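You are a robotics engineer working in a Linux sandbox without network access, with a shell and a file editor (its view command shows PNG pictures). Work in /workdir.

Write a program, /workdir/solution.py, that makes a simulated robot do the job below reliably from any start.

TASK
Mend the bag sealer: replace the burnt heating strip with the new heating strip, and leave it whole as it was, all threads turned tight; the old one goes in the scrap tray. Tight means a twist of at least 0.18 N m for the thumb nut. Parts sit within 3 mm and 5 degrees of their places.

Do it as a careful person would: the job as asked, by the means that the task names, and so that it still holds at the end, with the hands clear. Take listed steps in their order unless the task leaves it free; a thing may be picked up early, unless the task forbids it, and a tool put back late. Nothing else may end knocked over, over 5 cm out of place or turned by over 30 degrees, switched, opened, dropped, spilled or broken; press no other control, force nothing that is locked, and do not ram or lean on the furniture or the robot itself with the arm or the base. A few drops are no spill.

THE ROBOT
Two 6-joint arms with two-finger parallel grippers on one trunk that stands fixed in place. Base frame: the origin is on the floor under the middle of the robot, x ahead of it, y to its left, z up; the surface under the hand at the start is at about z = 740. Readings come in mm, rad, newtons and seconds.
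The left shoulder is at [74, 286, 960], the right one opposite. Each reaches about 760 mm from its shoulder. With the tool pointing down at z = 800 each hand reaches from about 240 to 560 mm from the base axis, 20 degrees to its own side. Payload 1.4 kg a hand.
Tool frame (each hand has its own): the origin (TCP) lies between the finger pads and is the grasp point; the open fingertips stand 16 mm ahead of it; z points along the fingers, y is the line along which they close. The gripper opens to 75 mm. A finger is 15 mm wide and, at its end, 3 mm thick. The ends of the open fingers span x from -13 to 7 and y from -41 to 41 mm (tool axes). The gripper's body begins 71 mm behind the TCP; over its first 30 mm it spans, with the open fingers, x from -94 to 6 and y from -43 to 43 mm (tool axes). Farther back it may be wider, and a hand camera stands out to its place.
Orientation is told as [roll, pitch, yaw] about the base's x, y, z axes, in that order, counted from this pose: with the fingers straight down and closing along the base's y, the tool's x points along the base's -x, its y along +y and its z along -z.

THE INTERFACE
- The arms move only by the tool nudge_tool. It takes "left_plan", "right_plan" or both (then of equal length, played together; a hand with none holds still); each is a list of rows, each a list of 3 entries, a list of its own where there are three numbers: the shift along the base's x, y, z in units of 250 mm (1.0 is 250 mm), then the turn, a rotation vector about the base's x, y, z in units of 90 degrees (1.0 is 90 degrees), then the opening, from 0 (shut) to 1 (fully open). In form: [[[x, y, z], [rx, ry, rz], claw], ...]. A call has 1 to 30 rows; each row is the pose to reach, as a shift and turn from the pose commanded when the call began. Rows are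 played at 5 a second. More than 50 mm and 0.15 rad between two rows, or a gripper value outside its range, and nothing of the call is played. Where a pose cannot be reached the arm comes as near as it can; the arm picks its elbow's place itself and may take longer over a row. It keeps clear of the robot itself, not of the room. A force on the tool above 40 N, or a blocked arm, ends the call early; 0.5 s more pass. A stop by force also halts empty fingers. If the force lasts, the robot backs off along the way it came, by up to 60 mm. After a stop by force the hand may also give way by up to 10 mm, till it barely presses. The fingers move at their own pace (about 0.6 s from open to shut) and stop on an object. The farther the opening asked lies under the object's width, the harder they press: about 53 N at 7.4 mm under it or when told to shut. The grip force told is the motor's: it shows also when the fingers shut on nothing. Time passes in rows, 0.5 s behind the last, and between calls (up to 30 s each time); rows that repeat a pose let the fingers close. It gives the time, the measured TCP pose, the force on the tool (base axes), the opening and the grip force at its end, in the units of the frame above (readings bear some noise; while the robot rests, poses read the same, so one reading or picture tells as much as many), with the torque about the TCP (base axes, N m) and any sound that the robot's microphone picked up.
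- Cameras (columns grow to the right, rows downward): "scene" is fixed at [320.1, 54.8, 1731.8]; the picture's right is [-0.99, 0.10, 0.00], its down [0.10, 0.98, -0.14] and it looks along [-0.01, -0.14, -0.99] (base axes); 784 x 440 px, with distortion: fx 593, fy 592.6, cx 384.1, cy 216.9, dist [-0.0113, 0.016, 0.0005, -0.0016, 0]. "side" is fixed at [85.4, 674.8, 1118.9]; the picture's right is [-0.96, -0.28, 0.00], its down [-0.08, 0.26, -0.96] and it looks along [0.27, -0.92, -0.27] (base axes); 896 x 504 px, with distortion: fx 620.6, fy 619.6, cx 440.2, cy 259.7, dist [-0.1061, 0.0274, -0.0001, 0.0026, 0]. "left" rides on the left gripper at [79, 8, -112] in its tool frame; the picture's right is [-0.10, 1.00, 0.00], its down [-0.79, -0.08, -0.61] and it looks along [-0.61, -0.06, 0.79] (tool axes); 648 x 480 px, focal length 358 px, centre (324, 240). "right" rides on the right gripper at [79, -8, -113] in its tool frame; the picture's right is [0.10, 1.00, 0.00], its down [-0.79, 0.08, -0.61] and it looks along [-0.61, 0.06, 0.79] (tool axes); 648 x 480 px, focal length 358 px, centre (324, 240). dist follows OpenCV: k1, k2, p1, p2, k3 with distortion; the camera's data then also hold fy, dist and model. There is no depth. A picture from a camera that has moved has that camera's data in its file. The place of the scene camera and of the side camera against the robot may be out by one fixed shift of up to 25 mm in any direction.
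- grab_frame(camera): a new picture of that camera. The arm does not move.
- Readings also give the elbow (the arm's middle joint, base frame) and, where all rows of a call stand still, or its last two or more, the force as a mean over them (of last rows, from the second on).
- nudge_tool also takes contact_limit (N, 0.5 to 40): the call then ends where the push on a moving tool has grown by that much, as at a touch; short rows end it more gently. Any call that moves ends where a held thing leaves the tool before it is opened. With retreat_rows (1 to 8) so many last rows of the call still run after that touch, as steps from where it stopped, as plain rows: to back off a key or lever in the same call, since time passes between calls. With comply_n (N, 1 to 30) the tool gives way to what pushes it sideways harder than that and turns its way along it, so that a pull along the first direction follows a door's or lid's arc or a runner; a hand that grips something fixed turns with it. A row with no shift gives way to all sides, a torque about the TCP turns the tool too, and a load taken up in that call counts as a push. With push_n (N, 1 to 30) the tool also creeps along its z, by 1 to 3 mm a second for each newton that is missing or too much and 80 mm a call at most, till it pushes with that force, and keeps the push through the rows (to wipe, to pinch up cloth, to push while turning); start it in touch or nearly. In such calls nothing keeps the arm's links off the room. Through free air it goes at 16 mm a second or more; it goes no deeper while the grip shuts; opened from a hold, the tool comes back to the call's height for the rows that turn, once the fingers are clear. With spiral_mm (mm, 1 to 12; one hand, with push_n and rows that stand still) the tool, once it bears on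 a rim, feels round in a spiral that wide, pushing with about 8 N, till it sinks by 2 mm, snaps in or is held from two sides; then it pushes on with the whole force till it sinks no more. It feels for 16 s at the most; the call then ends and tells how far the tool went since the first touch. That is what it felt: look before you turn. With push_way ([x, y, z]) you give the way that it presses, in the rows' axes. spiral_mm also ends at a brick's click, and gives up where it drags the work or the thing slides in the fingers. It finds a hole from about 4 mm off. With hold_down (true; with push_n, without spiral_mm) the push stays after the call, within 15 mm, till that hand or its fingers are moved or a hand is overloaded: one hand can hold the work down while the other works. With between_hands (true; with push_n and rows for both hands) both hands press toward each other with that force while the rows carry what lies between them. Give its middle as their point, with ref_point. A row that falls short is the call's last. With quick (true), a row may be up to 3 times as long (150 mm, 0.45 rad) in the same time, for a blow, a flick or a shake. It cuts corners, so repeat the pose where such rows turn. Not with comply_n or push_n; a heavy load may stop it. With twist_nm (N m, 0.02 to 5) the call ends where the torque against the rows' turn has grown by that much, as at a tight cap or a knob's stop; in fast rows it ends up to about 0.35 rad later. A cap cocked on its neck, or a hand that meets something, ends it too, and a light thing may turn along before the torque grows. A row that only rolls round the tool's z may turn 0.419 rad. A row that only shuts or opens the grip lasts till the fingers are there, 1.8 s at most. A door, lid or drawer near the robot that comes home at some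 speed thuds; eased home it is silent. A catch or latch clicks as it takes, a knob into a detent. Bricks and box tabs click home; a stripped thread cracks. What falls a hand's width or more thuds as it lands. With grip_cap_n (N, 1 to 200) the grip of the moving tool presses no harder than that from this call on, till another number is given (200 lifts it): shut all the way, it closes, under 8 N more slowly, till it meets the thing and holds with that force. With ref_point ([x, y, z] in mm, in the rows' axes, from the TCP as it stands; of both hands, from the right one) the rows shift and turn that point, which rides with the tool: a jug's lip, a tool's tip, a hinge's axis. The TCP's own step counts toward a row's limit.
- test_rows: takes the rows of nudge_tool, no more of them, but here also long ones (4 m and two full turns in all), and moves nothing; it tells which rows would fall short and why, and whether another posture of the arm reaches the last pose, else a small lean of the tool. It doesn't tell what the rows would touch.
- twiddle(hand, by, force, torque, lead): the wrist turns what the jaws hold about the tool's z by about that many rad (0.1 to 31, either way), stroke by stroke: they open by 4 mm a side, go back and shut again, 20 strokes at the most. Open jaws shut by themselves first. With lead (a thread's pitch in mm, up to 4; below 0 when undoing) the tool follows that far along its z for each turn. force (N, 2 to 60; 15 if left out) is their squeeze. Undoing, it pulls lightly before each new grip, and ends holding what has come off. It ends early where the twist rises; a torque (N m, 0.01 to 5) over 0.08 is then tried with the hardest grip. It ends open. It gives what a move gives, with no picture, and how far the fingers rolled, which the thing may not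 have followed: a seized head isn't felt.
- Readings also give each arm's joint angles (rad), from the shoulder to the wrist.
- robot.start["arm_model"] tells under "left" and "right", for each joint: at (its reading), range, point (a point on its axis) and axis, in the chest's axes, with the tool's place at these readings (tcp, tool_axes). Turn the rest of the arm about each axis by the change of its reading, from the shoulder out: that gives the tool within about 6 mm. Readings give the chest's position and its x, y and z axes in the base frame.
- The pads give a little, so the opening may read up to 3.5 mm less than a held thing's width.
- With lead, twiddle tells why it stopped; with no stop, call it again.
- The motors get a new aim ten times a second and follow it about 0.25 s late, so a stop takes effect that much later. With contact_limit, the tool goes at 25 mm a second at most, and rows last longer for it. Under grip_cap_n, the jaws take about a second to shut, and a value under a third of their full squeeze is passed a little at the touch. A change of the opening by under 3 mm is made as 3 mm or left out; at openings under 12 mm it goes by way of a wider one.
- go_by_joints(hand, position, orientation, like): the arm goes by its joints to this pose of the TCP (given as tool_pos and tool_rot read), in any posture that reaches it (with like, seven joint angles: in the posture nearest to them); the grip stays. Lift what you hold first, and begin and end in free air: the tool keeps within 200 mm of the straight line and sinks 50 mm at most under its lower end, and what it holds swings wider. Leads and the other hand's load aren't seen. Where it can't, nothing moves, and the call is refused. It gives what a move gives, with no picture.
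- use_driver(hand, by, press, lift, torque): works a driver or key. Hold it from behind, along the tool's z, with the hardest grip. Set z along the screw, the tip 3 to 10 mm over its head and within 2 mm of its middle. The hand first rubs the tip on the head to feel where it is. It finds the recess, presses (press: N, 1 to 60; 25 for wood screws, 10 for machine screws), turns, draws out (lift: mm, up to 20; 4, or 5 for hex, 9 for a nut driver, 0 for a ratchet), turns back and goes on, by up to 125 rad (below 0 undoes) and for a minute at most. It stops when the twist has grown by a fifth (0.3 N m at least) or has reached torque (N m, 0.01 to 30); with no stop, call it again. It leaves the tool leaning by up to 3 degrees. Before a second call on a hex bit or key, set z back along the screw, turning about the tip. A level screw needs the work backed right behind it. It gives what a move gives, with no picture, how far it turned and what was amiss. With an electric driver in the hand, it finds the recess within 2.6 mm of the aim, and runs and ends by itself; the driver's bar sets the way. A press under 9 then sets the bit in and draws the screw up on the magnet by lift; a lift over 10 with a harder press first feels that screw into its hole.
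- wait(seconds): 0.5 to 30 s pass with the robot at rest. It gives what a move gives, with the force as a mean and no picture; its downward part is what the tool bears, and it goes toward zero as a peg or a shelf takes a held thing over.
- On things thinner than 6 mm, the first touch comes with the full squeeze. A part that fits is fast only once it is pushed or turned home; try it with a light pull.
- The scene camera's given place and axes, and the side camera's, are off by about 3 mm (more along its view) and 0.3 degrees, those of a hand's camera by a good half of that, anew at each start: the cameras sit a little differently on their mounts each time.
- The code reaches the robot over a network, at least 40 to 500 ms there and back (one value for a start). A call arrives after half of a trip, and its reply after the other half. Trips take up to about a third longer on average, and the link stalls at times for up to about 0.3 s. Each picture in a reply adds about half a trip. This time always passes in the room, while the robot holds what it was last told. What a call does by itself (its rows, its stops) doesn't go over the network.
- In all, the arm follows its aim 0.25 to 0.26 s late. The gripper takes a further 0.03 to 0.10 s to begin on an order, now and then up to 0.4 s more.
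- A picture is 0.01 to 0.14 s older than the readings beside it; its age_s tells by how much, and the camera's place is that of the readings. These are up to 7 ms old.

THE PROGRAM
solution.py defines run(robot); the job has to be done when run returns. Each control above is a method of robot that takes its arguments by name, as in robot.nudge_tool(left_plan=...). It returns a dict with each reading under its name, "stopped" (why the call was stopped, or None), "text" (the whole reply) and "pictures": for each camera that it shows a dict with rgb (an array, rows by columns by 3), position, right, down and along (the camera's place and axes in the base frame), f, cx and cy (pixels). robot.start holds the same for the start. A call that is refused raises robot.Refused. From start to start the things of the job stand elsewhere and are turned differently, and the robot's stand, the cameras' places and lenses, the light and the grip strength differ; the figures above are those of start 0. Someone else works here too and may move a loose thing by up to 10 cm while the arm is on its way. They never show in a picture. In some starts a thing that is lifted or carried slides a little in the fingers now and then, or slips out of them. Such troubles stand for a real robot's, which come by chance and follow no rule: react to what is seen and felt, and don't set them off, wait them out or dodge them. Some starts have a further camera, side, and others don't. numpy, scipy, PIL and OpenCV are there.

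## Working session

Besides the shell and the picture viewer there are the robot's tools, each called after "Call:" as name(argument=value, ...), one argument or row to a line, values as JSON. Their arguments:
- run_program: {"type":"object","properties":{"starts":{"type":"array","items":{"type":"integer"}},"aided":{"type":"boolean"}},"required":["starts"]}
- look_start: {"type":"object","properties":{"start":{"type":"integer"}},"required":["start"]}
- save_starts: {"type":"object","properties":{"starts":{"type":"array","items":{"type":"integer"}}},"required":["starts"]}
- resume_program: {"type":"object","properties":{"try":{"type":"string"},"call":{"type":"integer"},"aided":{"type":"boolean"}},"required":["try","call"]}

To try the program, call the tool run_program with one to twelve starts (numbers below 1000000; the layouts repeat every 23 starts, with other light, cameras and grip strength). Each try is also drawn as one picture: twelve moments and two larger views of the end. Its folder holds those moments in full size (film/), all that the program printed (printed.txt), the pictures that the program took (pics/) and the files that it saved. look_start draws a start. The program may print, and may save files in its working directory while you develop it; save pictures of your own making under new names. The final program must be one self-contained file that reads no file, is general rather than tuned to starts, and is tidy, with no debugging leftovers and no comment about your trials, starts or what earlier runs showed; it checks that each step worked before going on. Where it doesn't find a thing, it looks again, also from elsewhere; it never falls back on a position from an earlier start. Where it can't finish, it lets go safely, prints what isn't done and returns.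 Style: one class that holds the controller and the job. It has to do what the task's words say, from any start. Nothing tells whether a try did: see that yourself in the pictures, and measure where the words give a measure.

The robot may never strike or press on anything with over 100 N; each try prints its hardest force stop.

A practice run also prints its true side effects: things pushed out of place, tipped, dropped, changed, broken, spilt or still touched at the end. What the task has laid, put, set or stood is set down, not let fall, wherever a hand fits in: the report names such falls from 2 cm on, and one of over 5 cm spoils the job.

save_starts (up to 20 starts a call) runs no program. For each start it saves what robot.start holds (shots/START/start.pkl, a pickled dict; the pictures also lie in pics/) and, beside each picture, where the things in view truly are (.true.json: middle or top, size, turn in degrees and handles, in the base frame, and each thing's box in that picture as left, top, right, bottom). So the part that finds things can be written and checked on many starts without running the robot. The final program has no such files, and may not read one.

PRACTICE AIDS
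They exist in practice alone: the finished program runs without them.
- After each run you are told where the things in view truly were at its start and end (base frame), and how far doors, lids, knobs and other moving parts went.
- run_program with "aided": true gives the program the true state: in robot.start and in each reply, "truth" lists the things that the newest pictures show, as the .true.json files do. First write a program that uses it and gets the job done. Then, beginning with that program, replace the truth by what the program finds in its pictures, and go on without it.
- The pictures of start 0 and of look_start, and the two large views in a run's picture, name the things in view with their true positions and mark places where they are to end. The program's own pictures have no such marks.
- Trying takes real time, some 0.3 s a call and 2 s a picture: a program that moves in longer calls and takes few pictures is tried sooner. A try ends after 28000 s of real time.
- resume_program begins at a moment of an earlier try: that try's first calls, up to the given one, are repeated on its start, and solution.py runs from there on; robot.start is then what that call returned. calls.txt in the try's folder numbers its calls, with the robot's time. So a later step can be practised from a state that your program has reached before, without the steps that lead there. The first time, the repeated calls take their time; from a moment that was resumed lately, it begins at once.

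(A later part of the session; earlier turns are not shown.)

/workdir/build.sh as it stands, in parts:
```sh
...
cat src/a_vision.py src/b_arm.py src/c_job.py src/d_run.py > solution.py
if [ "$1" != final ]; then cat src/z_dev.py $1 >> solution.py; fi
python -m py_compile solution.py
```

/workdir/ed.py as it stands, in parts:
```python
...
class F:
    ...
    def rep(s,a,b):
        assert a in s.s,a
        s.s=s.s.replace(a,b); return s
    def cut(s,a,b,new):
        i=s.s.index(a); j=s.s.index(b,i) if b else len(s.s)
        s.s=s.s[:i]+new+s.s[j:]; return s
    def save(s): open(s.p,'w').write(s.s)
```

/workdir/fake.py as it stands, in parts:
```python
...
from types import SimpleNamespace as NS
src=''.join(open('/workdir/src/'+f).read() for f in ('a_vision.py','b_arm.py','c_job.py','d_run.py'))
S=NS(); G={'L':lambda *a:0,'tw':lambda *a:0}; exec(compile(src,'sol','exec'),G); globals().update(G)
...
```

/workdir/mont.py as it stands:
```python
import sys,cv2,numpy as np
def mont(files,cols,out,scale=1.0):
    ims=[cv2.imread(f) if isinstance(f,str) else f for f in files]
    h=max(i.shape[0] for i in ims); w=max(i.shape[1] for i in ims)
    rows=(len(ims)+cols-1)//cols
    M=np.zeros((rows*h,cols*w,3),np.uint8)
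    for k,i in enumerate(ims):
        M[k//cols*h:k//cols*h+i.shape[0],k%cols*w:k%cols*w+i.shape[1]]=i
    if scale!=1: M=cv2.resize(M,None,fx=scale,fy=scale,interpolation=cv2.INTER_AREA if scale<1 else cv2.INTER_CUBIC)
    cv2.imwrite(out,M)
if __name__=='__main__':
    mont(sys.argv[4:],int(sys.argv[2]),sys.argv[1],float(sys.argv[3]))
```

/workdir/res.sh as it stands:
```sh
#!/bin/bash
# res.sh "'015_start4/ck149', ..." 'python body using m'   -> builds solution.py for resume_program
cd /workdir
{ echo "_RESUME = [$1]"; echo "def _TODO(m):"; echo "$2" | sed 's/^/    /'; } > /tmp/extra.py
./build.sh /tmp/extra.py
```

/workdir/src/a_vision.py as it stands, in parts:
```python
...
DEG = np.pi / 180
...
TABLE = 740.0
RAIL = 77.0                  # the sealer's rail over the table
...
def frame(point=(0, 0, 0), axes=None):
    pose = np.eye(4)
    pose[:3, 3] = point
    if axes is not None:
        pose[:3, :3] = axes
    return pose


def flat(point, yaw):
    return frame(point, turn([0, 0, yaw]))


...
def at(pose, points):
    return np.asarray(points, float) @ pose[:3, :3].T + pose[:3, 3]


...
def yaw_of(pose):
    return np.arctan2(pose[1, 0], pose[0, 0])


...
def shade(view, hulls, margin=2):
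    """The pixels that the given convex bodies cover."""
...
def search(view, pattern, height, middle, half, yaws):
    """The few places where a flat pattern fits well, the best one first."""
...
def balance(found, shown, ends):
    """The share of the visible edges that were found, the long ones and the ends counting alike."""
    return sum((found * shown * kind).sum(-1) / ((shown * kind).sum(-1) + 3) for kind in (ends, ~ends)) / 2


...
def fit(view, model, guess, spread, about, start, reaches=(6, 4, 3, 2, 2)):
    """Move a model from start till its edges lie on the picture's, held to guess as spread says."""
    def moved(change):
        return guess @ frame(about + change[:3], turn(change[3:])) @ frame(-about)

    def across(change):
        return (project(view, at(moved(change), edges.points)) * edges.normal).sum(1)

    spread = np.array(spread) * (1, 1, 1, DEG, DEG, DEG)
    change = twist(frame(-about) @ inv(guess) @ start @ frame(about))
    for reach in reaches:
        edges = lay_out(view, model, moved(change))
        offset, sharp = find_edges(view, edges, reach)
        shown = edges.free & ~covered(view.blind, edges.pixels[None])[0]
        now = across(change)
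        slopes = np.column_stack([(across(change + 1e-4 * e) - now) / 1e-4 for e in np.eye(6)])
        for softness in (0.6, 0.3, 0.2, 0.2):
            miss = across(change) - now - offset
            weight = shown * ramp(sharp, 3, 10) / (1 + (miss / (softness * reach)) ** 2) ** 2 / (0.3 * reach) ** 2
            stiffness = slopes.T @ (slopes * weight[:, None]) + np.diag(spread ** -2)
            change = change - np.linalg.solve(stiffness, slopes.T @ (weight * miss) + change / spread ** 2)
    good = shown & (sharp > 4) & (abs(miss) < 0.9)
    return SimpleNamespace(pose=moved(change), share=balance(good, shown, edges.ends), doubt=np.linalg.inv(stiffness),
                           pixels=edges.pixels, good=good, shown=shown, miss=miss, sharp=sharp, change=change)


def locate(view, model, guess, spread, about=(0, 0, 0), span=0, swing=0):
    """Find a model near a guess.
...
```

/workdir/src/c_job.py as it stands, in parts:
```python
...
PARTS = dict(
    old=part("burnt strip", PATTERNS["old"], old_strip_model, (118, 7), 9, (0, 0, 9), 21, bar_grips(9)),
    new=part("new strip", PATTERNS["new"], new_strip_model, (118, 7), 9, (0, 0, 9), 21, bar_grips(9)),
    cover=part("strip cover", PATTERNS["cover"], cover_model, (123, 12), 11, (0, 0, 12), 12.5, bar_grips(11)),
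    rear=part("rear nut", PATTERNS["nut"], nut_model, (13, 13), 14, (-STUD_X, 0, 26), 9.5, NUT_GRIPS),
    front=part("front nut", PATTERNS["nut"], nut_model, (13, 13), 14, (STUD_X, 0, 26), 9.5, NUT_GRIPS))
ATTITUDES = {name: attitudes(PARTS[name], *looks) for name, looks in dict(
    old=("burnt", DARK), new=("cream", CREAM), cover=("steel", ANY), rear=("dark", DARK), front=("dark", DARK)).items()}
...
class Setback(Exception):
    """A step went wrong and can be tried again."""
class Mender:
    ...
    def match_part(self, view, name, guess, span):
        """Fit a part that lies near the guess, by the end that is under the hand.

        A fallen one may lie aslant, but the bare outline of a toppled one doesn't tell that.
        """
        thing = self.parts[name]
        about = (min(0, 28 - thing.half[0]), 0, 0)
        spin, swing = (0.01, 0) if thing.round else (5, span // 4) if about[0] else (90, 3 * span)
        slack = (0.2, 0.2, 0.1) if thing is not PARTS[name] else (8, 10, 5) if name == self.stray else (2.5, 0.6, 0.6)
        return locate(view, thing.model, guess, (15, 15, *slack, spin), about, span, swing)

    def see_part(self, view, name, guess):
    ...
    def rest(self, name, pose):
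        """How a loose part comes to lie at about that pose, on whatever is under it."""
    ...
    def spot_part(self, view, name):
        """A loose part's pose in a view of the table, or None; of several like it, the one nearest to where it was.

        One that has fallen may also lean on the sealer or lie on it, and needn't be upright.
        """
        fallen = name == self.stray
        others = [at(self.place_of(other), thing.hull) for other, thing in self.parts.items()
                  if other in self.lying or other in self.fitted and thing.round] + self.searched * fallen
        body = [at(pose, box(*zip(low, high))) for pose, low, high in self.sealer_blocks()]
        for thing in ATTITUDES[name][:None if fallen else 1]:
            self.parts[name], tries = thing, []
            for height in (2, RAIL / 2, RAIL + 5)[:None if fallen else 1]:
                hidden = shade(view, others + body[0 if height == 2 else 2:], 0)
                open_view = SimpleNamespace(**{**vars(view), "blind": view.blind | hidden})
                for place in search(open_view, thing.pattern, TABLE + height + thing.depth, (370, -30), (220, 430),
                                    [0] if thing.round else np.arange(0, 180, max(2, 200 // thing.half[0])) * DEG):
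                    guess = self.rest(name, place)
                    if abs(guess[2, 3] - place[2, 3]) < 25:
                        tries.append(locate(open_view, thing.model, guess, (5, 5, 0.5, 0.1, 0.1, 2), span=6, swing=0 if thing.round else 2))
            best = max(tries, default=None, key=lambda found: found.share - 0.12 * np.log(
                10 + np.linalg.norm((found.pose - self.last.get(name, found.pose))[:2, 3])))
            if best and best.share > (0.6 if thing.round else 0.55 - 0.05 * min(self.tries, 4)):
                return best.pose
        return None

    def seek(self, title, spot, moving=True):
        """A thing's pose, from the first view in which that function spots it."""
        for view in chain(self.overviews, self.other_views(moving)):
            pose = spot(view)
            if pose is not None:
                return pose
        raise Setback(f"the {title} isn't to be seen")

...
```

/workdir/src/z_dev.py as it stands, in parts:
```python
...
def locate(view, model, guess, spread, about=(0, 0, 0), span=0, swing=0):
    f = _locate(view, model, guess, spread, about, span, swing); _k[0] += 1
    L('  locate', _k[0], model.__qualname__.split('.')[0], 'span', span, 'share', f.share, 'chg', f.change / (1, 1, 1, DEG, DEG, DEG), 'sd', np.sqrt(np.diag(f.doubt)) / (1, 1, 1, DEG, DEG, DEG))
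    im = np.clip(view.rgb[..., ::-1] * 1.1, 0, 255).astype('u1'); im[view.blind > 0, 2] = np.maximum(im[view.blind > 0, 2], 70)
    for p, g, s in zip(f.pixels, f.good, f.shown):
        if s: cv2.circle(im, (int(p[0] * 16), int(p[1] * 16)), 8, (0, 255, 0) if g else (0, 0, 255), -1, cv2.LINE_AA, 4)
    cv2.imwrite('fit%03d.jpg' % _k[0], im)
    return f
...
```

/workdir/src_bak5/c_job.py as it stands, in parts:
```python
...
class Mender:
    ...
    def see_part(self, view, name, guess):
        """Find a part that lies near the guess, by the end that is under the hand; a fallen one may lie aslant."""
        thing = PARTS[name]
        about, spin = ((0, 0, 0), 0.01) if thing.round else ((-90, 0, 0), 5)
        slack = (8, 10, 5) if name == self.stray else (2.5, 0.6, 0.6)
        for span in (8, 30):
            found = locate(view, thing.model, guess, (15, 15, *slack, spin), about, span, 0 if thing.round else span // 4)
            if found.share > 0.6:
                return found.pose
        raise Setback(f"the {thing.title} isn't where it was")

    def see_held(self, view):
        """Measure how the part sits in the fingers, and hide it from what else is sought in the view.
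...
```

Call:
resume_program(
  try="033_start55",
  call=88,
)

```text
start 55: the program ran to its end; ended at 268 s after 39 calls; force stops 0; side effects: none; picture: runs/040_start55/film.png
truly, at the start (base frame, mm): bag sealer middle [434.0, -133.0, 803.0], turned -99.0 degrees; new heating strip middle [179.0, -143.0, 744.0], turned 90.0 degrees; strip cover middle [443.0, -106.0, 823.0], turned -99.0 degrees; thumb nut middle [460.0, 1.0, 836.0], turned -99.0 degrees; thumb nut middle [426.0, -213.0, 836.0], turned -99.0 degrees; scrap tray top [326.0, 144.0, 744.0], turned -178.0 degrees; sealer arm middle [394.0, -404.0, 958.0], turned to 140.0 degrees (shut 0.0, open 140.0); spares tray middle [271.0, -161.0, 748.0], turned -92.0 degrees; scrap tray middle [326.0, 144.0, 748.0], turned -178.0 degrees; bag sealer leaflet middle [676.0, -96.0, 873.0], turned -81.0 degrees
truly, at the end (base frame, mm): bag sealer middle [434.0, -133.0, 803.0], turned -99.0 degrees; new heating strip middle [270.0, -157.0, 748.0], turned 80.0 degrees; strip cover middle [442.0, -106.0, 823.0], turned -99.0 degrees; thumb nut middle [424.0, 13.0, 828.0], turned -99.0 degrees; thumb nut middle [425.0, -212.0, 836.0], turned -99.0 degrees; scrap tray top [326.0, 144.0, 744.0], turned -178.0 degrees; scrap tray middle [326.0, 144.0, 748.0], turned -178.0 degrees; spares tray middle [271.0, -161.0, 748.0], turned -92.0 degrees; bag sealer leaflet middle [676.0, -96.0, 873.0], turned -81.0 degrees
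truly, parts that move: sealer arm turns from 0 (shut) to 140 (open) degrees: 140 at the start, 140 to 140 on the way, 140 at the end
resume 033_start55/ck44.pkl 2018.1
Setback the front nut isn't where it seemed to be
Setback the front nut isn't where it seemed to be
stray front
cpu 9
```

```bash
cd /workdir; for r in runs/039_start49 runs/040_start55; do echo == $r; grep -vE "nudge" $r/log.txt | cut -c1-210 | grep -v "shift \[" | head -60; done
```

```text
== runs/039_start49
 375.3 #139 > regroup
 375.3 #139 > regroup
 375.3 #139 > find_things
 378.5 #143   locate 1 sealer_model span 10 share 0.73 chg [ 2.12  3.81  9.6  -0.14 -0.05  2.22] sd [0.77 1.53 3.95 0.28 0.29 0.16]
 378.5 #143   locate 2 nut_model span 6 share 0.83 chg [ 1.54 -0.72 -0.01 -0.   -0.    0.  ] sd [0.35 0.31 0.5  0.1  0.1  2.  ]
 378.5 #143   locate 3 new_strip_model span 6 share 0.73 chg [ 1.32  0.46 -0.   -0.01 -0.01  0.02] sd [0.34 0.14 0.5  0.1  0.1  0.1 ]
 378.5 #143   locate 4 new_strip_model span 6 share 0.4 chg [-0.4   0.49  0.03 -0.    0.    0.03] sd [2.3  0.15 0.5  0.1  0.1  0.12]
 378.5 #143   locate 5 new_strip_model span 6 share 0.45 chg [-5.13  1.57  0.04 -0.    0.   -0.45] sd [0.76 0.15 0.5  0.1  0.1  0.13]
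 378.5 #143   locate 6 nut_model span 6 share 0.75 chg [-0.06 -0.93 -0.01 -0.   -0.    0.  ] sd [0.35 0.38 0.5  0.1  0.1  2.  ]
 378.5 #143   locate 7 contour_model span 6 share 0.78 chg [-2.4   4.08 -0.01 -0.   -0.    0.05] sd [0.66 0.94 0.5  0.1  0.1  0.63]
 378.5 #143   locate 8 contour_model span 6 share 0.42 chg [ 0.02  3.98 -0.02  0.    0.    0.1 ] sd [5.   0.91 0.5  0.1  0.1  0.54]
 378.5 #143   locate 9 contour_model span 6 share 0.52 chg [-2.49  5.43 -0.03  0.    0.    0.08] sd [0.42 0.25 0.5  0.1  0.1  0.14]
 378.5 #143   locate 10 contour_model span 6 share 0.3 chg [-0.96  5.18 -0.02  0.    0.    0.05] sd [0.91 0.27 0.5  0.1  0.1  0.18]
 378.5 #143    STRAY cover (123, 5.5) [ 526.6 -104.8  764. ] [-0.  -0.  82.1] truth []
 378.5 #143 CHECKPOINT regroup 143
 378.5 #143 CHECKPOINT regroup 143
 378.5 #143 > recover
 378.5 #143 > examine cover
 378.5 #143 !! SETBACK examine the strip cover isn't where it seemed to be
 378.5 #143 > regroup
 378.5 #143 > regroup
 378.5 #143 > find_things
 378.5 #146   locate 11 sealer_model span 10 share 0.73 chg [ 2.34  3.98  9.65 -0.14 -0.05  2.26] sd [0.86 1.54 4.   0.28 0.3  0.16]
 378.5 #146   locate 12 nut_model span 6 share 0.82 chg [ 1.58 -0.87 -0.   -0.    0.    0.  ] sd [0.35 0.31 0.5  0.1  0.1  2.  ]
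 378.5 #146   locate 13 new_strip_model span 6 share 0.72 chg [ 1.36  0.45 -0.01 -0.01 -0.01  0.04] sd [0.34 0.14 0.5  0.1  0.1  0.1 ]
 378.5 #146   locate 14 new_strip_model span 6 share 0.41 chg [-0.76  0.48  0.03 -0.    0.    0.05] sd [3.06 0.15 0.5  0.1  0.1  0.12]
 378.5 #146   locate 15 new_strip_model span 6 share 0.47 chg [-0.99  1.54  0.03 -0.   -0.   -0.53] sd [0.83 0.15 0.5  0.1  0.1  0.13]
 378.5 #146   locate 16 nut_model span 6 share 0.75 chg [ 0.17 -0.98 -0.01 -0.   -0.    0.  ] sd [0.34 0.38 0.5  0.1  0.1  2.  ]
 378.5 #146   locate 17 contour_model span 6 share 0.74 chg [-5.16  3.88 -0.01 -0.   -0.    0.08] sd [0.67 0.48 0.5  0.1  0.1  0.34]
 378.5 #146   locate 18 contour_model span 6 share 0.41 chg [ 0.02  3.88 -0.02  0.    0.    0.15] sd [5.   0.79 0.5  0.1  0.1  0.46]
 378.5 #146   locate 19 contour_model span 6 share 0.54 chg [ 1.91 -0.62  0.01 -0.   -0.01 -5.98] sd [0.43 0.42 0.5  0.1  0.1  0.25]
 378.5 #146   locate 20 contour_model span 6 share 0.37 chg [-8.14  6.55  0.   -0.    0.    2.01] sd [0.73 0.27 0.5  0.1  0.1  0.16]
 378.5 #146    STRAY cover (123, 5.5) [ 526.4 -104.6  764. ] [-0.  -0.  82.1] truth []
 426.0 #170 CHECKPOINT regroup 170
 426.0 #170 CHECKPOINT regroup 170
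 426.0 #170 > recover
 426.0 #170 > examine cover
 426.0 #170 !! SETBACK examine the strip cover isn't where it seemed to be
== runs/040_start55
 210.8 #44 > regroup
 210.8 #44 > regroup
 214.2 #46 > find_things
 217.7 #50   locate 1 sealer_model span 10 share 0.93 chg [ 0.33  0.27 -0.25 -0.1  -0.02  1.02] sd [0.21 0.27 2.44 0.27 0.29 0.11]
 217.7 #50   locate 2 new_strip_model span 6 share 0.64 chg [ 2.19 -1.25  0.01  0.01 -0.    0.23] sd [0.49 0.16 0.5  0.1  0.1  0.09]
 217.7 #50   locate 3 new_strip_model span 6 share 0.47 chg [ 1.01 -2.68  0.02  0.01  0.   -0.5 ] sd [0.67 0.17 0.5  0.1  0.1  0.12]
 217.7 #50   locate 4 new_strip_model span 6 share 0.42 chg [ 1.37  0.6   0.03  0.01 -0.    0.26] sd [1.69 0.17 0.5  0.1  0.1  0.12]
 217.7 #50   locate 5 nut_model span 6 share 0.39 chg [ 0.13  1.6   0.    0.   -0.   -0.  ] sd [0.75 0.99 0.5  0.1  0.1  2.  ]
 217.7 #50   locate 6 nut_model span 6 share 0.28 chg [ 6.87 -1.12 -0.01  0.    0.    0.  ] sd [0.49 0.49 0.5  0.1  0.1  2.  ]
 217.7 #50   locate 7 contour_model span 6 share 0.83 chg [ 0.53  0.7   0.   -0.   -0.    1.27] sd [0.46 0.29 0.5  0.1  0.1  1.49]
 217.7 #50   locate 8 contour_model span 6 share 0.46 chg [ 2.75 -1.76  0.01  0.   -0.   -0.57] sd [0.69 0.22 0.5  0.1  0.1  1.07]
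 217.7 #50   locate 9 contour_model span 6 share 0.47 chg [-0.79 -2.07 -0.   -0.    0.   -1.57] sd [0.4  0.26 0.5  0.1  0.1  1.25]
 217.7 #50   locate 10 contour_model span 6 share 0.9 chg [-0.31  0.55 -0.01 -0.01 -0.    1.59] sd [0.36 0.21 0.5  0.1  0.1  1.26]
 217.7 #50    STRAY front (13, 7.0) [426.9  15.3 841. ] [-0.  -0.  76.6] truth []
 217.7 #50 CHECKPOINT regroup 50
 217.7 #50 CHECKPOINT regroup 50
 217.7 #50 > recover
 217.7 #50 > examine front
 226.5 #53   locate 11 nut_model span 30 share 0.24 chg [-5.53 -5.66  3.31 -0.89  1.24 -0.  ] sd [1.09 0.33 2.12 2.4  3.31 0.01]
 226.5 #53   locate 12 contour_model span 30 share 0.43 chg [-3.58 -0.35 -0.01 -0.05 -0.    1.7 ] sd [0.16 0.1  0.2  0.2  0.1  0.49]
 226.5 #53 !! SETBACK examine the front nut isn't where it seemed to be
 226.5 #53 > regroup
 226.5 #53 > regroup
 231.6 #55 > find_things
 235.2 #59   locate 13 sealer_model span 10 share 0.91 chg [ 0.34  0.34 -0.68 -0.1  -0.01  0.96] sd [0.2  0.27 2.48 0.27 0.29 0.11]
 235.2 #59   locate 14 new_strip_model span 6 share 0.66 chg [ 2.36 -1.24  0.02  0.01 -0.    0.22] sd [0.51 0.16 0.5  0.1  0.1  0.09]
 235.2 #59   locate 15 new_strip_model span 6 share 0.46 chg [ 0.97 -2.67  0.02  0.01  0.   -0.47] sd [0.68 0.17 0.5  0.1  0.1  0.12]
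 235.2 #59   locate 16 new_strip_model span 6 share 0.44 chg [ 1.74  0.62  0.03  0.01 -0.    0.24] sd [1.33 0.17 0.5  0.1  0.1  0.13]
 235.2 #59   locate 17 contour_model span 6 share 0.46 chg [ 2.45 -1.78  0.    0.   -0.   -0.62] sd [0.72 0.22 0.5  0.1  0.1  1.08]
 235.2 #59   locate 18 contour_model span 6 share 0.49 chg [-0.71 -2.1   0.   -0.   -0.   -1.71] sd [0.42 0.26 0.5  0.1  0.1  1.24]
 235.2 #59   locate 19 contour_model span 6 share 0.56 chg [ 0.58  1.45 -0.    0.   -0.    0.3 ] sd [1.65 0.53 0.5  0.1  0.1  1.88]
 235.2 #59    STRAY front (13, 7.0) [ 468.5 -254.8  766. ] [ 0.  -0.  60.3] truth []
 267.2 #83 CHECKPOINT regroup 83
 267.2 #83 CHECKPOINT regroup 83
 267.2 #83 > recover
 267.2 #83 > examine front
 267.2 #83 !! SETBACK examine the front nut isn't where it seemed to be
```

```bash
cd /workdir; r=runs/040_start55; python mont.py v/a.png 2 1 $r/fit012.jpg runs/038_start55/fit012.jpg runs/039_start49/fit007.jpg runs/039_start49/fit017.jpg; grep -E "#53 " runs/038_start55/log.txt | cut -c1-200
```

```text
 225.9 #53   locate 11 nut_model span 30 share 0.28 chg [-4.23 -5.73  2.86 -2.79  0.58 -0.  ] sd [1.06 0.3  2.03 1.99 2.75 0.01]
 225.9 #53   locate 12 contour_model span 30 share 0.91 chg [-1.6  -0.34 -6.45 -1.42 -0.82  3.08] sd [0.99 0.14 1.14 0.38 2.75 0.35]
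 225.9 #53    EXAMINED front (13, 7.0) 26  [426.8  13.6 841. ] [ 0.   0.  79.7]
 225.9 #53 > way_to_roll front
 225.9 #53    roll None cpu 3.58
 225.9 #53 > park front
 225.9 #53 > way_to_park front
 225.9 #53    spot left [360.  40. 766.] [  0.    0.  -99.4] cpu 0.13
 225.9 #53 > approach front
```

View /workdir/v/a.png

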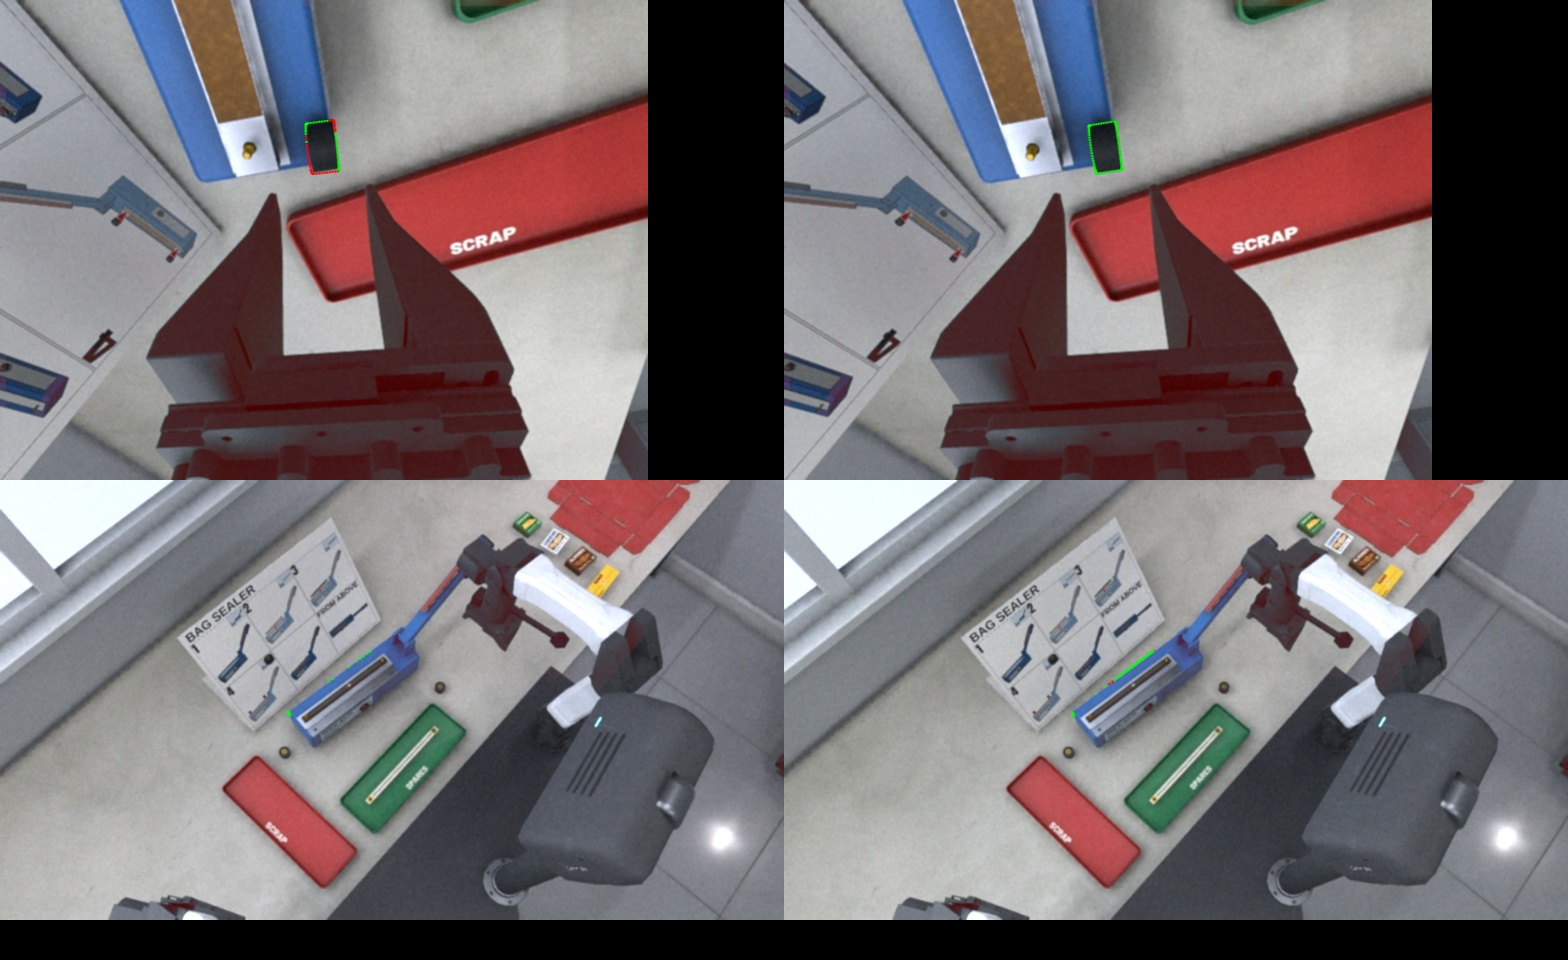

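```bash
cd /workdir; cat > e9.py <<'EOF'
from ed import F
f=F('c_job.py')
f.rep('''        A fallen one may lie aslant, but the bare outline of a toppled one doesn't tell that.
''','''        A fallen one may lie aslant. The bare outline of a toppled one tells little of its
        distance, so it is kept at the height and slope of the guess.
''')
f.rep('''        slack = (0.2, 0.2, 0.1) if thing is not PARTS[name] else (8, 10, 5) if name == self.stray else (2.5, 0.6, 0.6)
        return locate(view, thing.model, guess, (15, 15, *slack, spin), about, span, swing)
''','''        slack = (8, 10, 5) if name == self.stray else (2.5, 0.6, 0.6)
        found = locate(view, thing.model, guess, (15, 15, *slack, spin), about, span, swing)
        if thing is not PARTS[name]:
            pose, eye = guess @ flat((0, 0, 0), yaw_of(found.pose) - yaw_of(guess)), view.pose[:3, 3]
            ray, offset = at(found.pose, about) - eye, at(pose, about) - eye
            found.pose = frame(ray * offset[2] / ray[2] - offset) @ pose
        return found
''')
f.cut('''        for thing in ATTITUDES[name][:None if fallen else 1]:
            self.parts[name], tries = thing, []''','''    def seek(self''','''        candidates = []
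        for thing, height in product(ATTITUDES[name], (2, RAIL / 2, RAIL + 5)) if fallen else [(PARTS[name], 2)]:
            self.parts[name] = thing
            hidden = shade(view, others + body[0 if height == 2 else 2:], 0)
            open_view = SimpleNamespace(**{**vars(view), "blind": view.blind | hidden})
            for place in search(open_view, thing.pattern, TABLE + height + thing.depth, (370, -30), (220, 430),
                                [0] if thing.round else np.arange(0, 180, max(2, 200 // thing.half[0])) * DEG):
                guess = self.rest(name, place)
                if abs(guess[2, 3] - place[2, 3]) < 25:
                    found = locate(open_view, thing.model, guess, (5, 5, 0.5, 0.1, 0.1, 2), span=6, swing=0 if thing.round else 2)
                    share = found.share * min(1, 2.5 * found.visible)
                    if share > (0.6 if thing.round else 0.55 - 0.05 * min(self.tries, 4)):
                        distance = np.linalg.norm((found.pose - self.last.get(name, found.pose))[:2, 3])
                        candidates.append((share + 0.3 * (thing is PARTS[name]) - 0.12 * np.log(10 + distance), thing, found.pose))
        _, self.parts[name], pose = max(candidates, default=(0, PARTS[name], None), key=lambda entry: entry[0])
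        return pose

''')
f.rep('''                return pose
        raise Setback(f"the {title} isn't to be seen")''','''                return pose
        self.searched = []
        raise Setback(f"the {title} isn't to be seen")''')
f.save()
F('a_vision.py').rep('share=balance(good, shown, edges.ends), doubt','share=balance(good, shown, edges.ends), visible=shown.mean(), doubt').save()
F('z_dev.py').rep("'share', f.share, 'chg'","'share', f.share, 'vis', f.visible, 'chg'").save()
EOF
cat ed.py; python e9.py; sed -n '/def spot_part/,/def look_over/p' src/c_job.py; ./res.sh "'033_start46/ck163','033_start49/ck13*','033_start55/ck[4-8]?'" "_after_slip(m)"; cat t22.py
```

```text
"""tiny edit helpers (dev only)"""
class F:
    def __init__(s,p): s.p='/workdir/src/'+p; s.s=open(s.p).read()
    def rep(s,a,b):
        assert a in s.s,a
        s.s=s.s.replace(a,b); return s
    def cut(s,a,b,new):
        i=s.s.index(a); j=s.s.index(b,i) if b else len(s.s)
        s.s=s.s[:i]+new+s.s[j:]; return s
    def save(s): open(s.p,'w').write(s.s)
    def spot_part(self, view, name):
        """A loose part's pose in a view of the table, or None; of several like it, the one nearest to where it was.

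        One that has fallen may also lean on the sealer or lie on it, and needn't be upright.
        """
        fallen = name == self.stray
        others = [at(self.place_of(other), thing.hull) for other, thing in self.parts.items()
                  if other in self.lying or other in self.fitted and thing.round] + self.searched * fallen
        body = [at(pose, box(*zip(low, high))) for pose, low, high in self.sealer_blocks()]
        candidates = []
        for thing, height in product(ATTITUDES[name], (2, RAIL / 2, RAIL + 5)) if fallen else [(PARTS[name], 2)]:
            self.parts[name] = thing
            hidden = shade(view, others + body[0 if height == 2 else 2:], 0)
            open_view = SimpleNamespace(**{**vars(view), "blind": view.blind | hidden})
            for place in search(open_view, thing.pattern, TABLE + height + thing.depth, (370, -30), (220, 430),
                                [0] if thing.round else np.arange(0, 180, max(2, 200 // thing.half[0])) * DEG):
                guess = self.rest(name, place)
                if abs(guess[2, 3] - place[2, 3]) < 25:
                    found = locate(open_view, thing.model, guess, (5, 5, 0.5, 0.1, 0.1, 2), span=6, swing=0 if thing.round else 2)
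                    share = found.share * min(1, 2.5 * found.visible)
                    if share > (0.6 if thing.round else 0.55 - 0.05 * min(self.tries, 4)):
                        distance = np.linalg.norm((found.pose - self.last.get(name, found.pose))[:2, 3])
                        candidates.append((share + 0.3 * (thing is PARTS[name]) - 0.12 * np.log(10 + distance), thing, found.pose))
        _, self.parts[name], pose = max(candidates, default=(0, PARTS[name], None), key=lambda entry: entry[0])
        return pose

    def seek(self, title, spot, moving=True):
        """A thing's pose, from the first view in which that function spots it."""
        for view in chain(self.overviews, self.other_views(moving)):
            pose = spot(view)
            if pose is not None:
                return pose
        self.searched = []
        raise Setback(f"the {title} isn't to be seen")

    def look_over(self):
"""search scores: true against false"""
from t20 import *
def views(name):
    m=Fake(4)
    for r,p,home,d in pickle.load(open('cases.pkl','rb')):
        d=pickle.loads(d)
        if name not in d['lying'] or (name=='old' and not home): continue
        m.__dict__.update(d); m.now=dict(HOME) if home else dict(m.sent); m.held=None; m.last={}
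        pic=load(p); m.robot.grab_frame=lambda camera: dict(pictures={'scene':pic}); v=m.look_down()
        ref=m.lying.pop(name)
        vis=1-covered(v.blind,project(v,at(ref,PARTS[name].balls[:,:3]))[None]).mean()
        yield m,v,ref,vis,r[5:]+'/'+p[-13:-10]
def study(name,every=1):
    rows=[]
    for k,(m,v,ref,vis,tag) in enumerate(views(name)):
        if k%every: continue
        scores=[]; dis=G['distinct']; loc=G['locate']; fits=[]
        def spy(tried,about,apart):
            b=dis(tried,about,apart)
            if apart==20: scores.extend((next(s for s,p in tried if p is q),q) for q in b)
            return b
        def spy2(view,model,guess,*a,**k):
            f=loc(view,model,guess,*a,**k); fits.append(f); return f
        G['distinct']=spy; G['locate']=spy2; got=m.spot_part(v,name); G['distinct']=dis; G['locate']=loc
        c=[(round(float(s),2),round(float(f.share),2),int(np.linalg.norm((f.pose-ref)[:2,3]))) for (s,q),f in zip(scores,fits)]
        rows.append((tag,vis,c,None if got is None else int(np.linalg.norm((got-ref)[:2,3]))))
    return rows
def report(rows,near=25):
    T=np.array([max([x[:2] for x in c if x[2]<near],default=(0,0)) for t,vis,c,e in rows if vis>.9])
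    F=np.array([x[:2] for t,vis,c,e in rows for x in c if x[2]>130] or [(0,0)])
    print('true score',np.percentile(T[:,0],[0,5,10,25,50]).round(2),'share',np.percentile(T[:,1],[0,5,10,25,50]).round(2),'sum',np.percentile(T.sum(1),[0,5,10,25,50]).round(2))
    print('false score',np.percentile(F[:,0],[50,75,90,100]).round(2),'share',np.percentile(F[:,1],[50,75,90,100]).round(2),'sum',np.percentile(F.sum(1),[50,75,90,100]).round(2),len(F))
    for t,vis,c,e in rows:
        if vis>.7 and (e is None or e>near): print('  ',t,round(vis,2),e,c)
if __name__=='__main__':
    for n in sys.argv[1:]: print(n); report(study(n))
```

Call:
resume_program(
  try="033_start49",
  call=140,
)

```text
start 49: the program ran to its end; ended at 766 s after 223 calls; force stops 0; side effects: none; picture: runs/041_start49/film.png
truly, at the start (base frame, mm): bag sealer middle [467.0, -121.0, 803.0], turned -98.0 degrees; new heating strip middle [275.0, -66.0, 748.0], turned -90.0 degrees; strip cover middle [475.0, -94.0, 823.0], turned -98.0 degrees; thumb nut middle [490.0, 13.0, 836.0], turned -98.0 degrees; thumb nut middle [460.0, -201.0, 836.0], turned -98.0 degrees; scrap tray top [377.0, 194.0, 744.0], turned 180.0 degrees; sealer arm middle [432.0, -393.0, 958.0], turned to 140.0 degrees (shut 0.0, open 140.0); spares tray middle [270.0, -66.0, 748.0], turned -90.0 degrees; scrap tray middle [377.0, 194.0, 748.0], turned 180.0 degrees; bag sealer leaflet middle [672.0, -107.0, 873.0], turned -93.0 degrees
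truly, at the end (base frame, mm): bag sealer middle [466.0, -121.0, 803.0], turned -98.0 degrees; new heating strip middle [275.0, -66.0, 748.0], turned -90.0 degrees; strip cover middle [378.0, 304.0, 745.0], turned 7.0 degrees; thumb nut middle [494.0, 93.0, 747.0], turned 156.0 degrees; thumb nut middle [336.0, -269.0, 747.0], turned -45.0 degrees; burnt heating strip middle [475.0, -94.0, 821.0], turned -98.0 degrees; scrap tray top [377.0, 194.0, 744.0], turned 180.0 degrees; scrap tray middle [377.0, 194.0, 748.0], turned 180.0 degrees; sealer arm middle [433.0, -393.0, 958.0], turned to 140.0 degrees (shut 0.0, open 140.0); spares tray middle [270.0, -66.0, 748.0], turned -90.0 degrees
truly, parts that move: sealer arm turns from 0 (shut) to 140 (open) degrees: 140 at the start, 140 to 140 on the way, 140 at the end
resume 033_start49/ck139.pkl 96.1
Setback the fingers missed the strip cover
Setback the strip cover slipped out of the fingers
stray cover
cpu 52
```

Call:
resume_program(
  try="033_start55",
  call=88,
)

```text
start 55: the program ran to its end; ended at 336 s after 71 calls; force stops 0; side effects: sealer nut on the floor; picture: runs/042_start55/film.png
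truly, at the start (base frame, mm): bag sealer middle [434.0, -133.0, 803.0], turned -99.0 degrees; new heating strip middle [179.0, -143.0, 744.0], turned 90.0 degrees; strip cover middle [443.0, -106.0, 823.0], turned -99.0 degrees; thumb nut middle [460.0, 1.0, 836.0], turned -99.0 degrees; thumb nut middle [426.0, -213.0, 836.0], turned -99.0 degrees; scrap tray top [326.0, 144.0, 744.0], turned -178.0 degrees; sealer arm middle [394.0, -404.0, 958.0], turned to 140.0 degrees (shut 0.0, open 140.0); spares tray middle [271.0, -161.0, 748.0], turned -92.0 degrees; scrap tray middle [326.0, 144.0, 748.0], turned -178.0 degrees; bag sealer leaflet middle [676.0, -96.0, 873.0], turned -81.0 degrees
truly, at the end (base frame, mm): bag sealer middle [434.0, -133.0, 803.0], turned -99.0 degrees; new heating strip middle [270.0, -157.0, 748.0], turned 80.0 degrees; strip cover middle [442.0, -106.0, 823.0], turned -99.0 degrees; thumb nut middle [-6.0, 300.0, 163.0], turned 98.0 degrees; thumb nut middle [425.0, -212.0, 836.0], turned -99.0 degrees; scrap tray top [326.0, 144.0, 744.0], turned -178.0 degrees; sealer arm middle [395.0, -404.0, 958.0], turned to 140.0 degrees (shut 0.0, open 140.0); scrap tray middle [326.0, 144.0, 748.0], turned -178.0 degrees; spares tray middle [271.0, -161.0, 748.0], turned -92.0 degrees
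truly, parts that move: sealer arm turns from 0 (shut) to 140 (open) degrees: 140 at the start, 140 to 140 on the way, 140 at the end
resume 033_start55/ck44.pkl 2018.1
Setback no free way for the left hand
Setback the front nut slipped out of the fingers
stray front
cpu 16
```

```bash
cd /workdir; for r in runs/041_start49 runs/042_start55; do echo == $r; grep -E "EXAMINED|  roll|SETBACK|STRAY|  spot" $r/log.txt | cut -c1-210 | head -40; done
```

```text
== runs/041_start49
 378.5 #143    STRAY cover (123, 12) [450.3 -94.6 826.1] [-0.   0.  82.1] truth []
 389.8 #145    EXAMINED cover (123, 12) 11  [436.5 -94.9 826. ] [ 0.   0.  81.5]
 389.8 #145    roll ('left', '[440.9 -28.8 834.4] [160.    0.   81.5]', '[389.6 313.2 753.7] [-80.    0.    6.2]', array([-0.11,  0.99,  0.  ])) cpu 0.41
 434.8 #168    EXAMINED cover (123, 12) 11  [415.8 294.8 751. ] [0. 0. 3.]
 434.8 #168    roll ('left', '[350.2 285.9 759.4] [ 160.    0. -177.]', '[404.6 313.2 753.7] [-80.    0.    6.2]', array([-0.11,  0.99,  0.  ])) cpu 0.4
 474.8 #193    EXAMINED cover (123, 12) 11  [409.6 290.5 751. ] [0.  0.  1.3]
 474.8 #193    roll ('left', '[343.7 283.4 759.4] [ 160.     0.  -178.7]', '[404.6 313.2 753.7] [-80.    0.    6.2]', array([-0.11,  0.99,  0.  ])) cpu 0.39
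 512.3 #215    EXAMINED cover (123, 5.5) 24  [407.5 296.7 764. ] [0.  0.  6.9]
 512.3 #215    roll ('left', '[342.  288.8 768. ] [-180.     0.  -173.1]', '[404.3 316.  756.8] [-60.    0.    6.2]', array([-0.11,  0.99,  0.  ])) cpu 0.4
 522.2 #220 !! SETBACK recover the fingers missed the strip cover
 527.8 #226    STRAY cover (123, 12) [407.5 295.1 751. ] [0.  0.  6.1] truth []
 538.6 #228    EXAMINED cover (123, 12) 11  [409.7 294.8 751. ] [0.  0.  5.2]
 538.6 #228    roll ('left', '[344.5 283.3 759.4] [ 160.     0.  -174.8]', '[404.6 313.2 753.7] [-80.    0.    6.2]', array([-0.11,  0.99,  0.  ])) cpu 0.36
 559.0 #240 !! SETBACK put the strip cover slipped out of the fingers
 564.5 #246    STRAY cover (123, 12) [390.3 300.  751. ] [0.  0.  1.1] truth []
 615.4 #274    EXAMINED cover (123, 12) 11  [381.7 300.5 751. ] [0.  0.  0.3]
 615.4 #274    roll ('left', '[315.7 294.7 759.4] [ 160.     0.  -179.7]', '[374.6 313.2 753.7] [-80.    0.    6.2]', array([-0.11,  0.99,  0.  ])) cpu 0.55
 657.0 #299    EXAMINED cover (123, 12) 11  [377.3 300.3 751. ] [0.  0.  6.9]
 657.0 #299    roll ('left', '[312.5 287.  759.4] [ 160.     0.  -173.1]', '[374.6 313.2 753.7] [-80.    0.    6.2]', array([-0.11,  0.99,  0.  ])) cpu 0.6
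 694.2 #320    EXAMINED cover (123, 12) 11  [378.4 294.6 751. ] [0.  0.  6.1]
 694.2 #320    roll ('left', '[313.3 282.1 759.4] [ 160.     0.  -173.9]', '[374.6 313.2 753.7] [-80.    0.    6.2]', array([-0.11,  0.99,  0.  ])) cpu 0.58
 730.2 #341    EXAMINED cover (123, 12) 11  [379.  294.8 751. ] [0.  0.  2.3]
 730.2 #341    roll ('left', '[313.3 286.7 759.4] [ 160.     0.  -177.7]', '[374.6 313.2 753.7] [-80.    0.    6.2]', array([-0.11,  0.99,  0.  ])) cpu 0.58
== runs/042_start55
 217.7 #50    STRAY front (13, 7.0) [426.8  15.2 841. ] [-0.   0.  76.7] truth []
 226.9 #53    EXAMINED front (13, 7.0) 26  [425.4  10.5 841. ] [ 0.   0.  79.3]
 226.9 #53    roll ('left', '[425.    8.5 841. ] [180.    0.   79.3]', '[229.9 298.5 759.1] [ 60.    0.  125.6]', array([ 0.81,  0.58, -0.  ])) cpu 0.36
 248.6 #62 !! SETBACK put no free way for the left hand
 255.9 #67    spot left [225. 400. 766.] [ 0.   0.  50.6] cpu 0.1
 273.9 #79    STRAY front (13, 7.0) [230.9 396.7 766. ] [-0.  0. 46.] truth []
 318.7 #108    EXAMINED front (13, 7.0) 26  [226.8 402.7 766. ] [ 0.   0.  50.9]
 318.7 #108    roll ('left', '[229.8 406.4 765.4] [-180.   -10.  -129.1]', '[229.6 396.2 759.1] [ -60.     0.  -129.4]', array([ 0.77, -0.64,  0.  ])) cpu 0.38
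 336.3 #115 !! SETBACK put the front nut slipped out of the fingers
```

```bash
cd /workdir; grep -E "locate" runs/042_start55/log.txt | awk '{print $2,$4,$5,$9}' | tr '\n' ';' | cut -c1-1500; ls runs/042_start55/pics | tr '\n' ' '; grep -vE locate runs/042_start55/log.txt | tail -18 | cut -c1-200
```

```text
#50 1 sealer_model 0.93;#50 2 new_strip_model 0.66;#50 3 new_strip_model 0.49;#50 4 new_strip_model 0.43;#50 5 nut_model 0.39;#50 6 nut_model 0.31;#50 7 contour_model 0.8;#50 8 contour_model 0.46;#50 9 contour_model 0.49;#50 10 contour_model 0.88;#53 11 nut_model 0.25;#53 12 contour_model 0.89;#56 13 contour_model 0.88;#67 14 sealer_model 0.94;#69 15 contour_model 0.37;#69 16 contour_model 0.77;#79 17 sealer_model 0.91;#79 18 new_strip_model 0.66;#79 19 new_strip_model 0.49;#79 20 new_strip_model 0.43;#79 21 nut_model 0.55;#79 22 contour_model 0.9;#79 23 contour_model 0.46;#79 24 contour_model 0.49;#108 25 nut_model 0.23;#108 26 contour_model 0.91;#110 27 contour_model 0.9;
121_scene.json 121_scene.png 122_left.json 122_left.png 123_right.json 123_right.png 126_left.json 126_left.png 130_left.json 130_left.png 140_scene.json 140_scene.png 141_left.json 141_left.png 142_right.json 142_right.png 144_left.json 144_left.png 153_scene.json 153_scene.png 154_left.json 154_left.png 155_right.json 155_right.png 156_scene.json 156_scene.png 158_left.json 158_left.png 160_left.json 160_left.png 162_left.json 162_left.png 164_left.json 164_left.png 166_left.json 166_left.png 168_left.json 168_left.png 172_right.json 172_right.png 174_right.json 174_right.png 176_right.json 176_right.png 178_right.json 178_right.png 180_right.json 180_right.png 186_left.json 186_left.png 188_left.json 188_left.png  310.2 #104   nudge r n14 d[-165.4 -412.1   45.6] r[ -8.   18.9 -47.6]  -> [234.1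, -338.4, 988.3] F[0.7, -0.4, -0.6] M[-0.01, 0.01, 0.0] w75.1 0N 
 311.9 #105   nudge l n3 d[-0. -0. -0.] r[-0. -0. -0.]  -> [232.2, 395.0, 989.5] F[0.0, 0.2, -0.6] M[0.02, 0.0, 0.0] w37.0 0N 
 317.0 #106   nudge l n22 d[ -1.   -5.  -86.7] r[ 5.9 -7.8 22.9]  -> [230.8, 391.2, 904.0] F[1.2, 0.1, 0.8] M[0.01, 0.03, 0.04] w37.0 0N 
 318.7 #107   nudge l n5 d[  0.4  -1.3 -89.8] r[-0.4 -0.   0.1]  -> [231.6, 390.5, 814.6] F[0.3, -0.2, 0.5] M[0.03, 0.0, -0.03] w37.0 0N 
 318.7 #108    EXAMINED front (13, 7.0) 26  [226.8 402.7 766. ] [ 0.   0.  50.9]
 318.7 #108 > way_to_roll front
 318.7 #108    roll ('left', '[229.8 406.4 765.4] [-180.   -10.  -129.1]', '[229.6 396.2 759.1] [ -60.     0.  -129.4]', array([ 0.77, -0.64,  0.  ])) cpu 0.38
 318.7 #108 > approach front
 323.3 #109   nudge l n4 d[  0.   10.2 -19.6] r[-15.2  13.5   5.1]  -> [231.0, 399.0, 794.0] F[0.3, -1.3, 0.0] M[-0.04, 0.0, -0.03] w37.0 0N 
 324.7 #111   nudge l n2 d[-2.9 -0.5  3.5] r[ 0.2 -0.7 -0.4]  -> [229.7, 399.4, 796.3] F[-0.3, -0.2, -1.8] M[-0.01, 0.01, 0.01] w37.0 0N 
 327.2 #112   nudge l n9 d[ -0.5  -0.  -30.1] r[ 0.3 -0.2 -0.4] {'contact_limit': 15} -> [228.2, 399.1, 768.1] F[0.6, -0.6, 0.3] M[-0.05, 0.01, 0.0] w37.0 0N 
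 328.7 #113   nudge l n3 d[-0. -0. -0.] r[-0. -0. -0.]  -> [227.8, 399.0, 767.7] F[-0.2, -0.6, 0.1] M[-0.03, 0.0, 0.01] w13.7 52N 
 328.7 #113 > lift
 331.2 #114   nudge l n9 d[-0.7 -0.3 28.4] r[ 0.1 -0.5 -0.1]  -> [226.4, 398.2, 794.6] F[0.8, -0.3, -0.8] M[0.02, 0.04, -0.02] w13.7 52N 
 331.2 #114 CHECKPOINT lift 114
 331.2 #114 > put
 336.3 #115   nudge l n22 d[-5.5 -6.8 30.5] r[ -46.8   35.9 -106.1]  -> [222.2, 393.0, 826.9] F[0.9, 0.7, 0.0] M[0.0, 0.05, 0.03] w0.0 40N ['stopped in row 22 (left hand): the held thing left the tool
 336.3 #115 !! SETBACK put the front nut slipped out of the fingers
```

```bash
cd /workdir; r=runs/042_start55/pics; python mont.py v/a.png 3 0.75 $r/144_left.png $r/158_left.png $r/160_left.png $r/186_left.png $r/188_left.png $r/154_left.png
```

```text
(no output)
```

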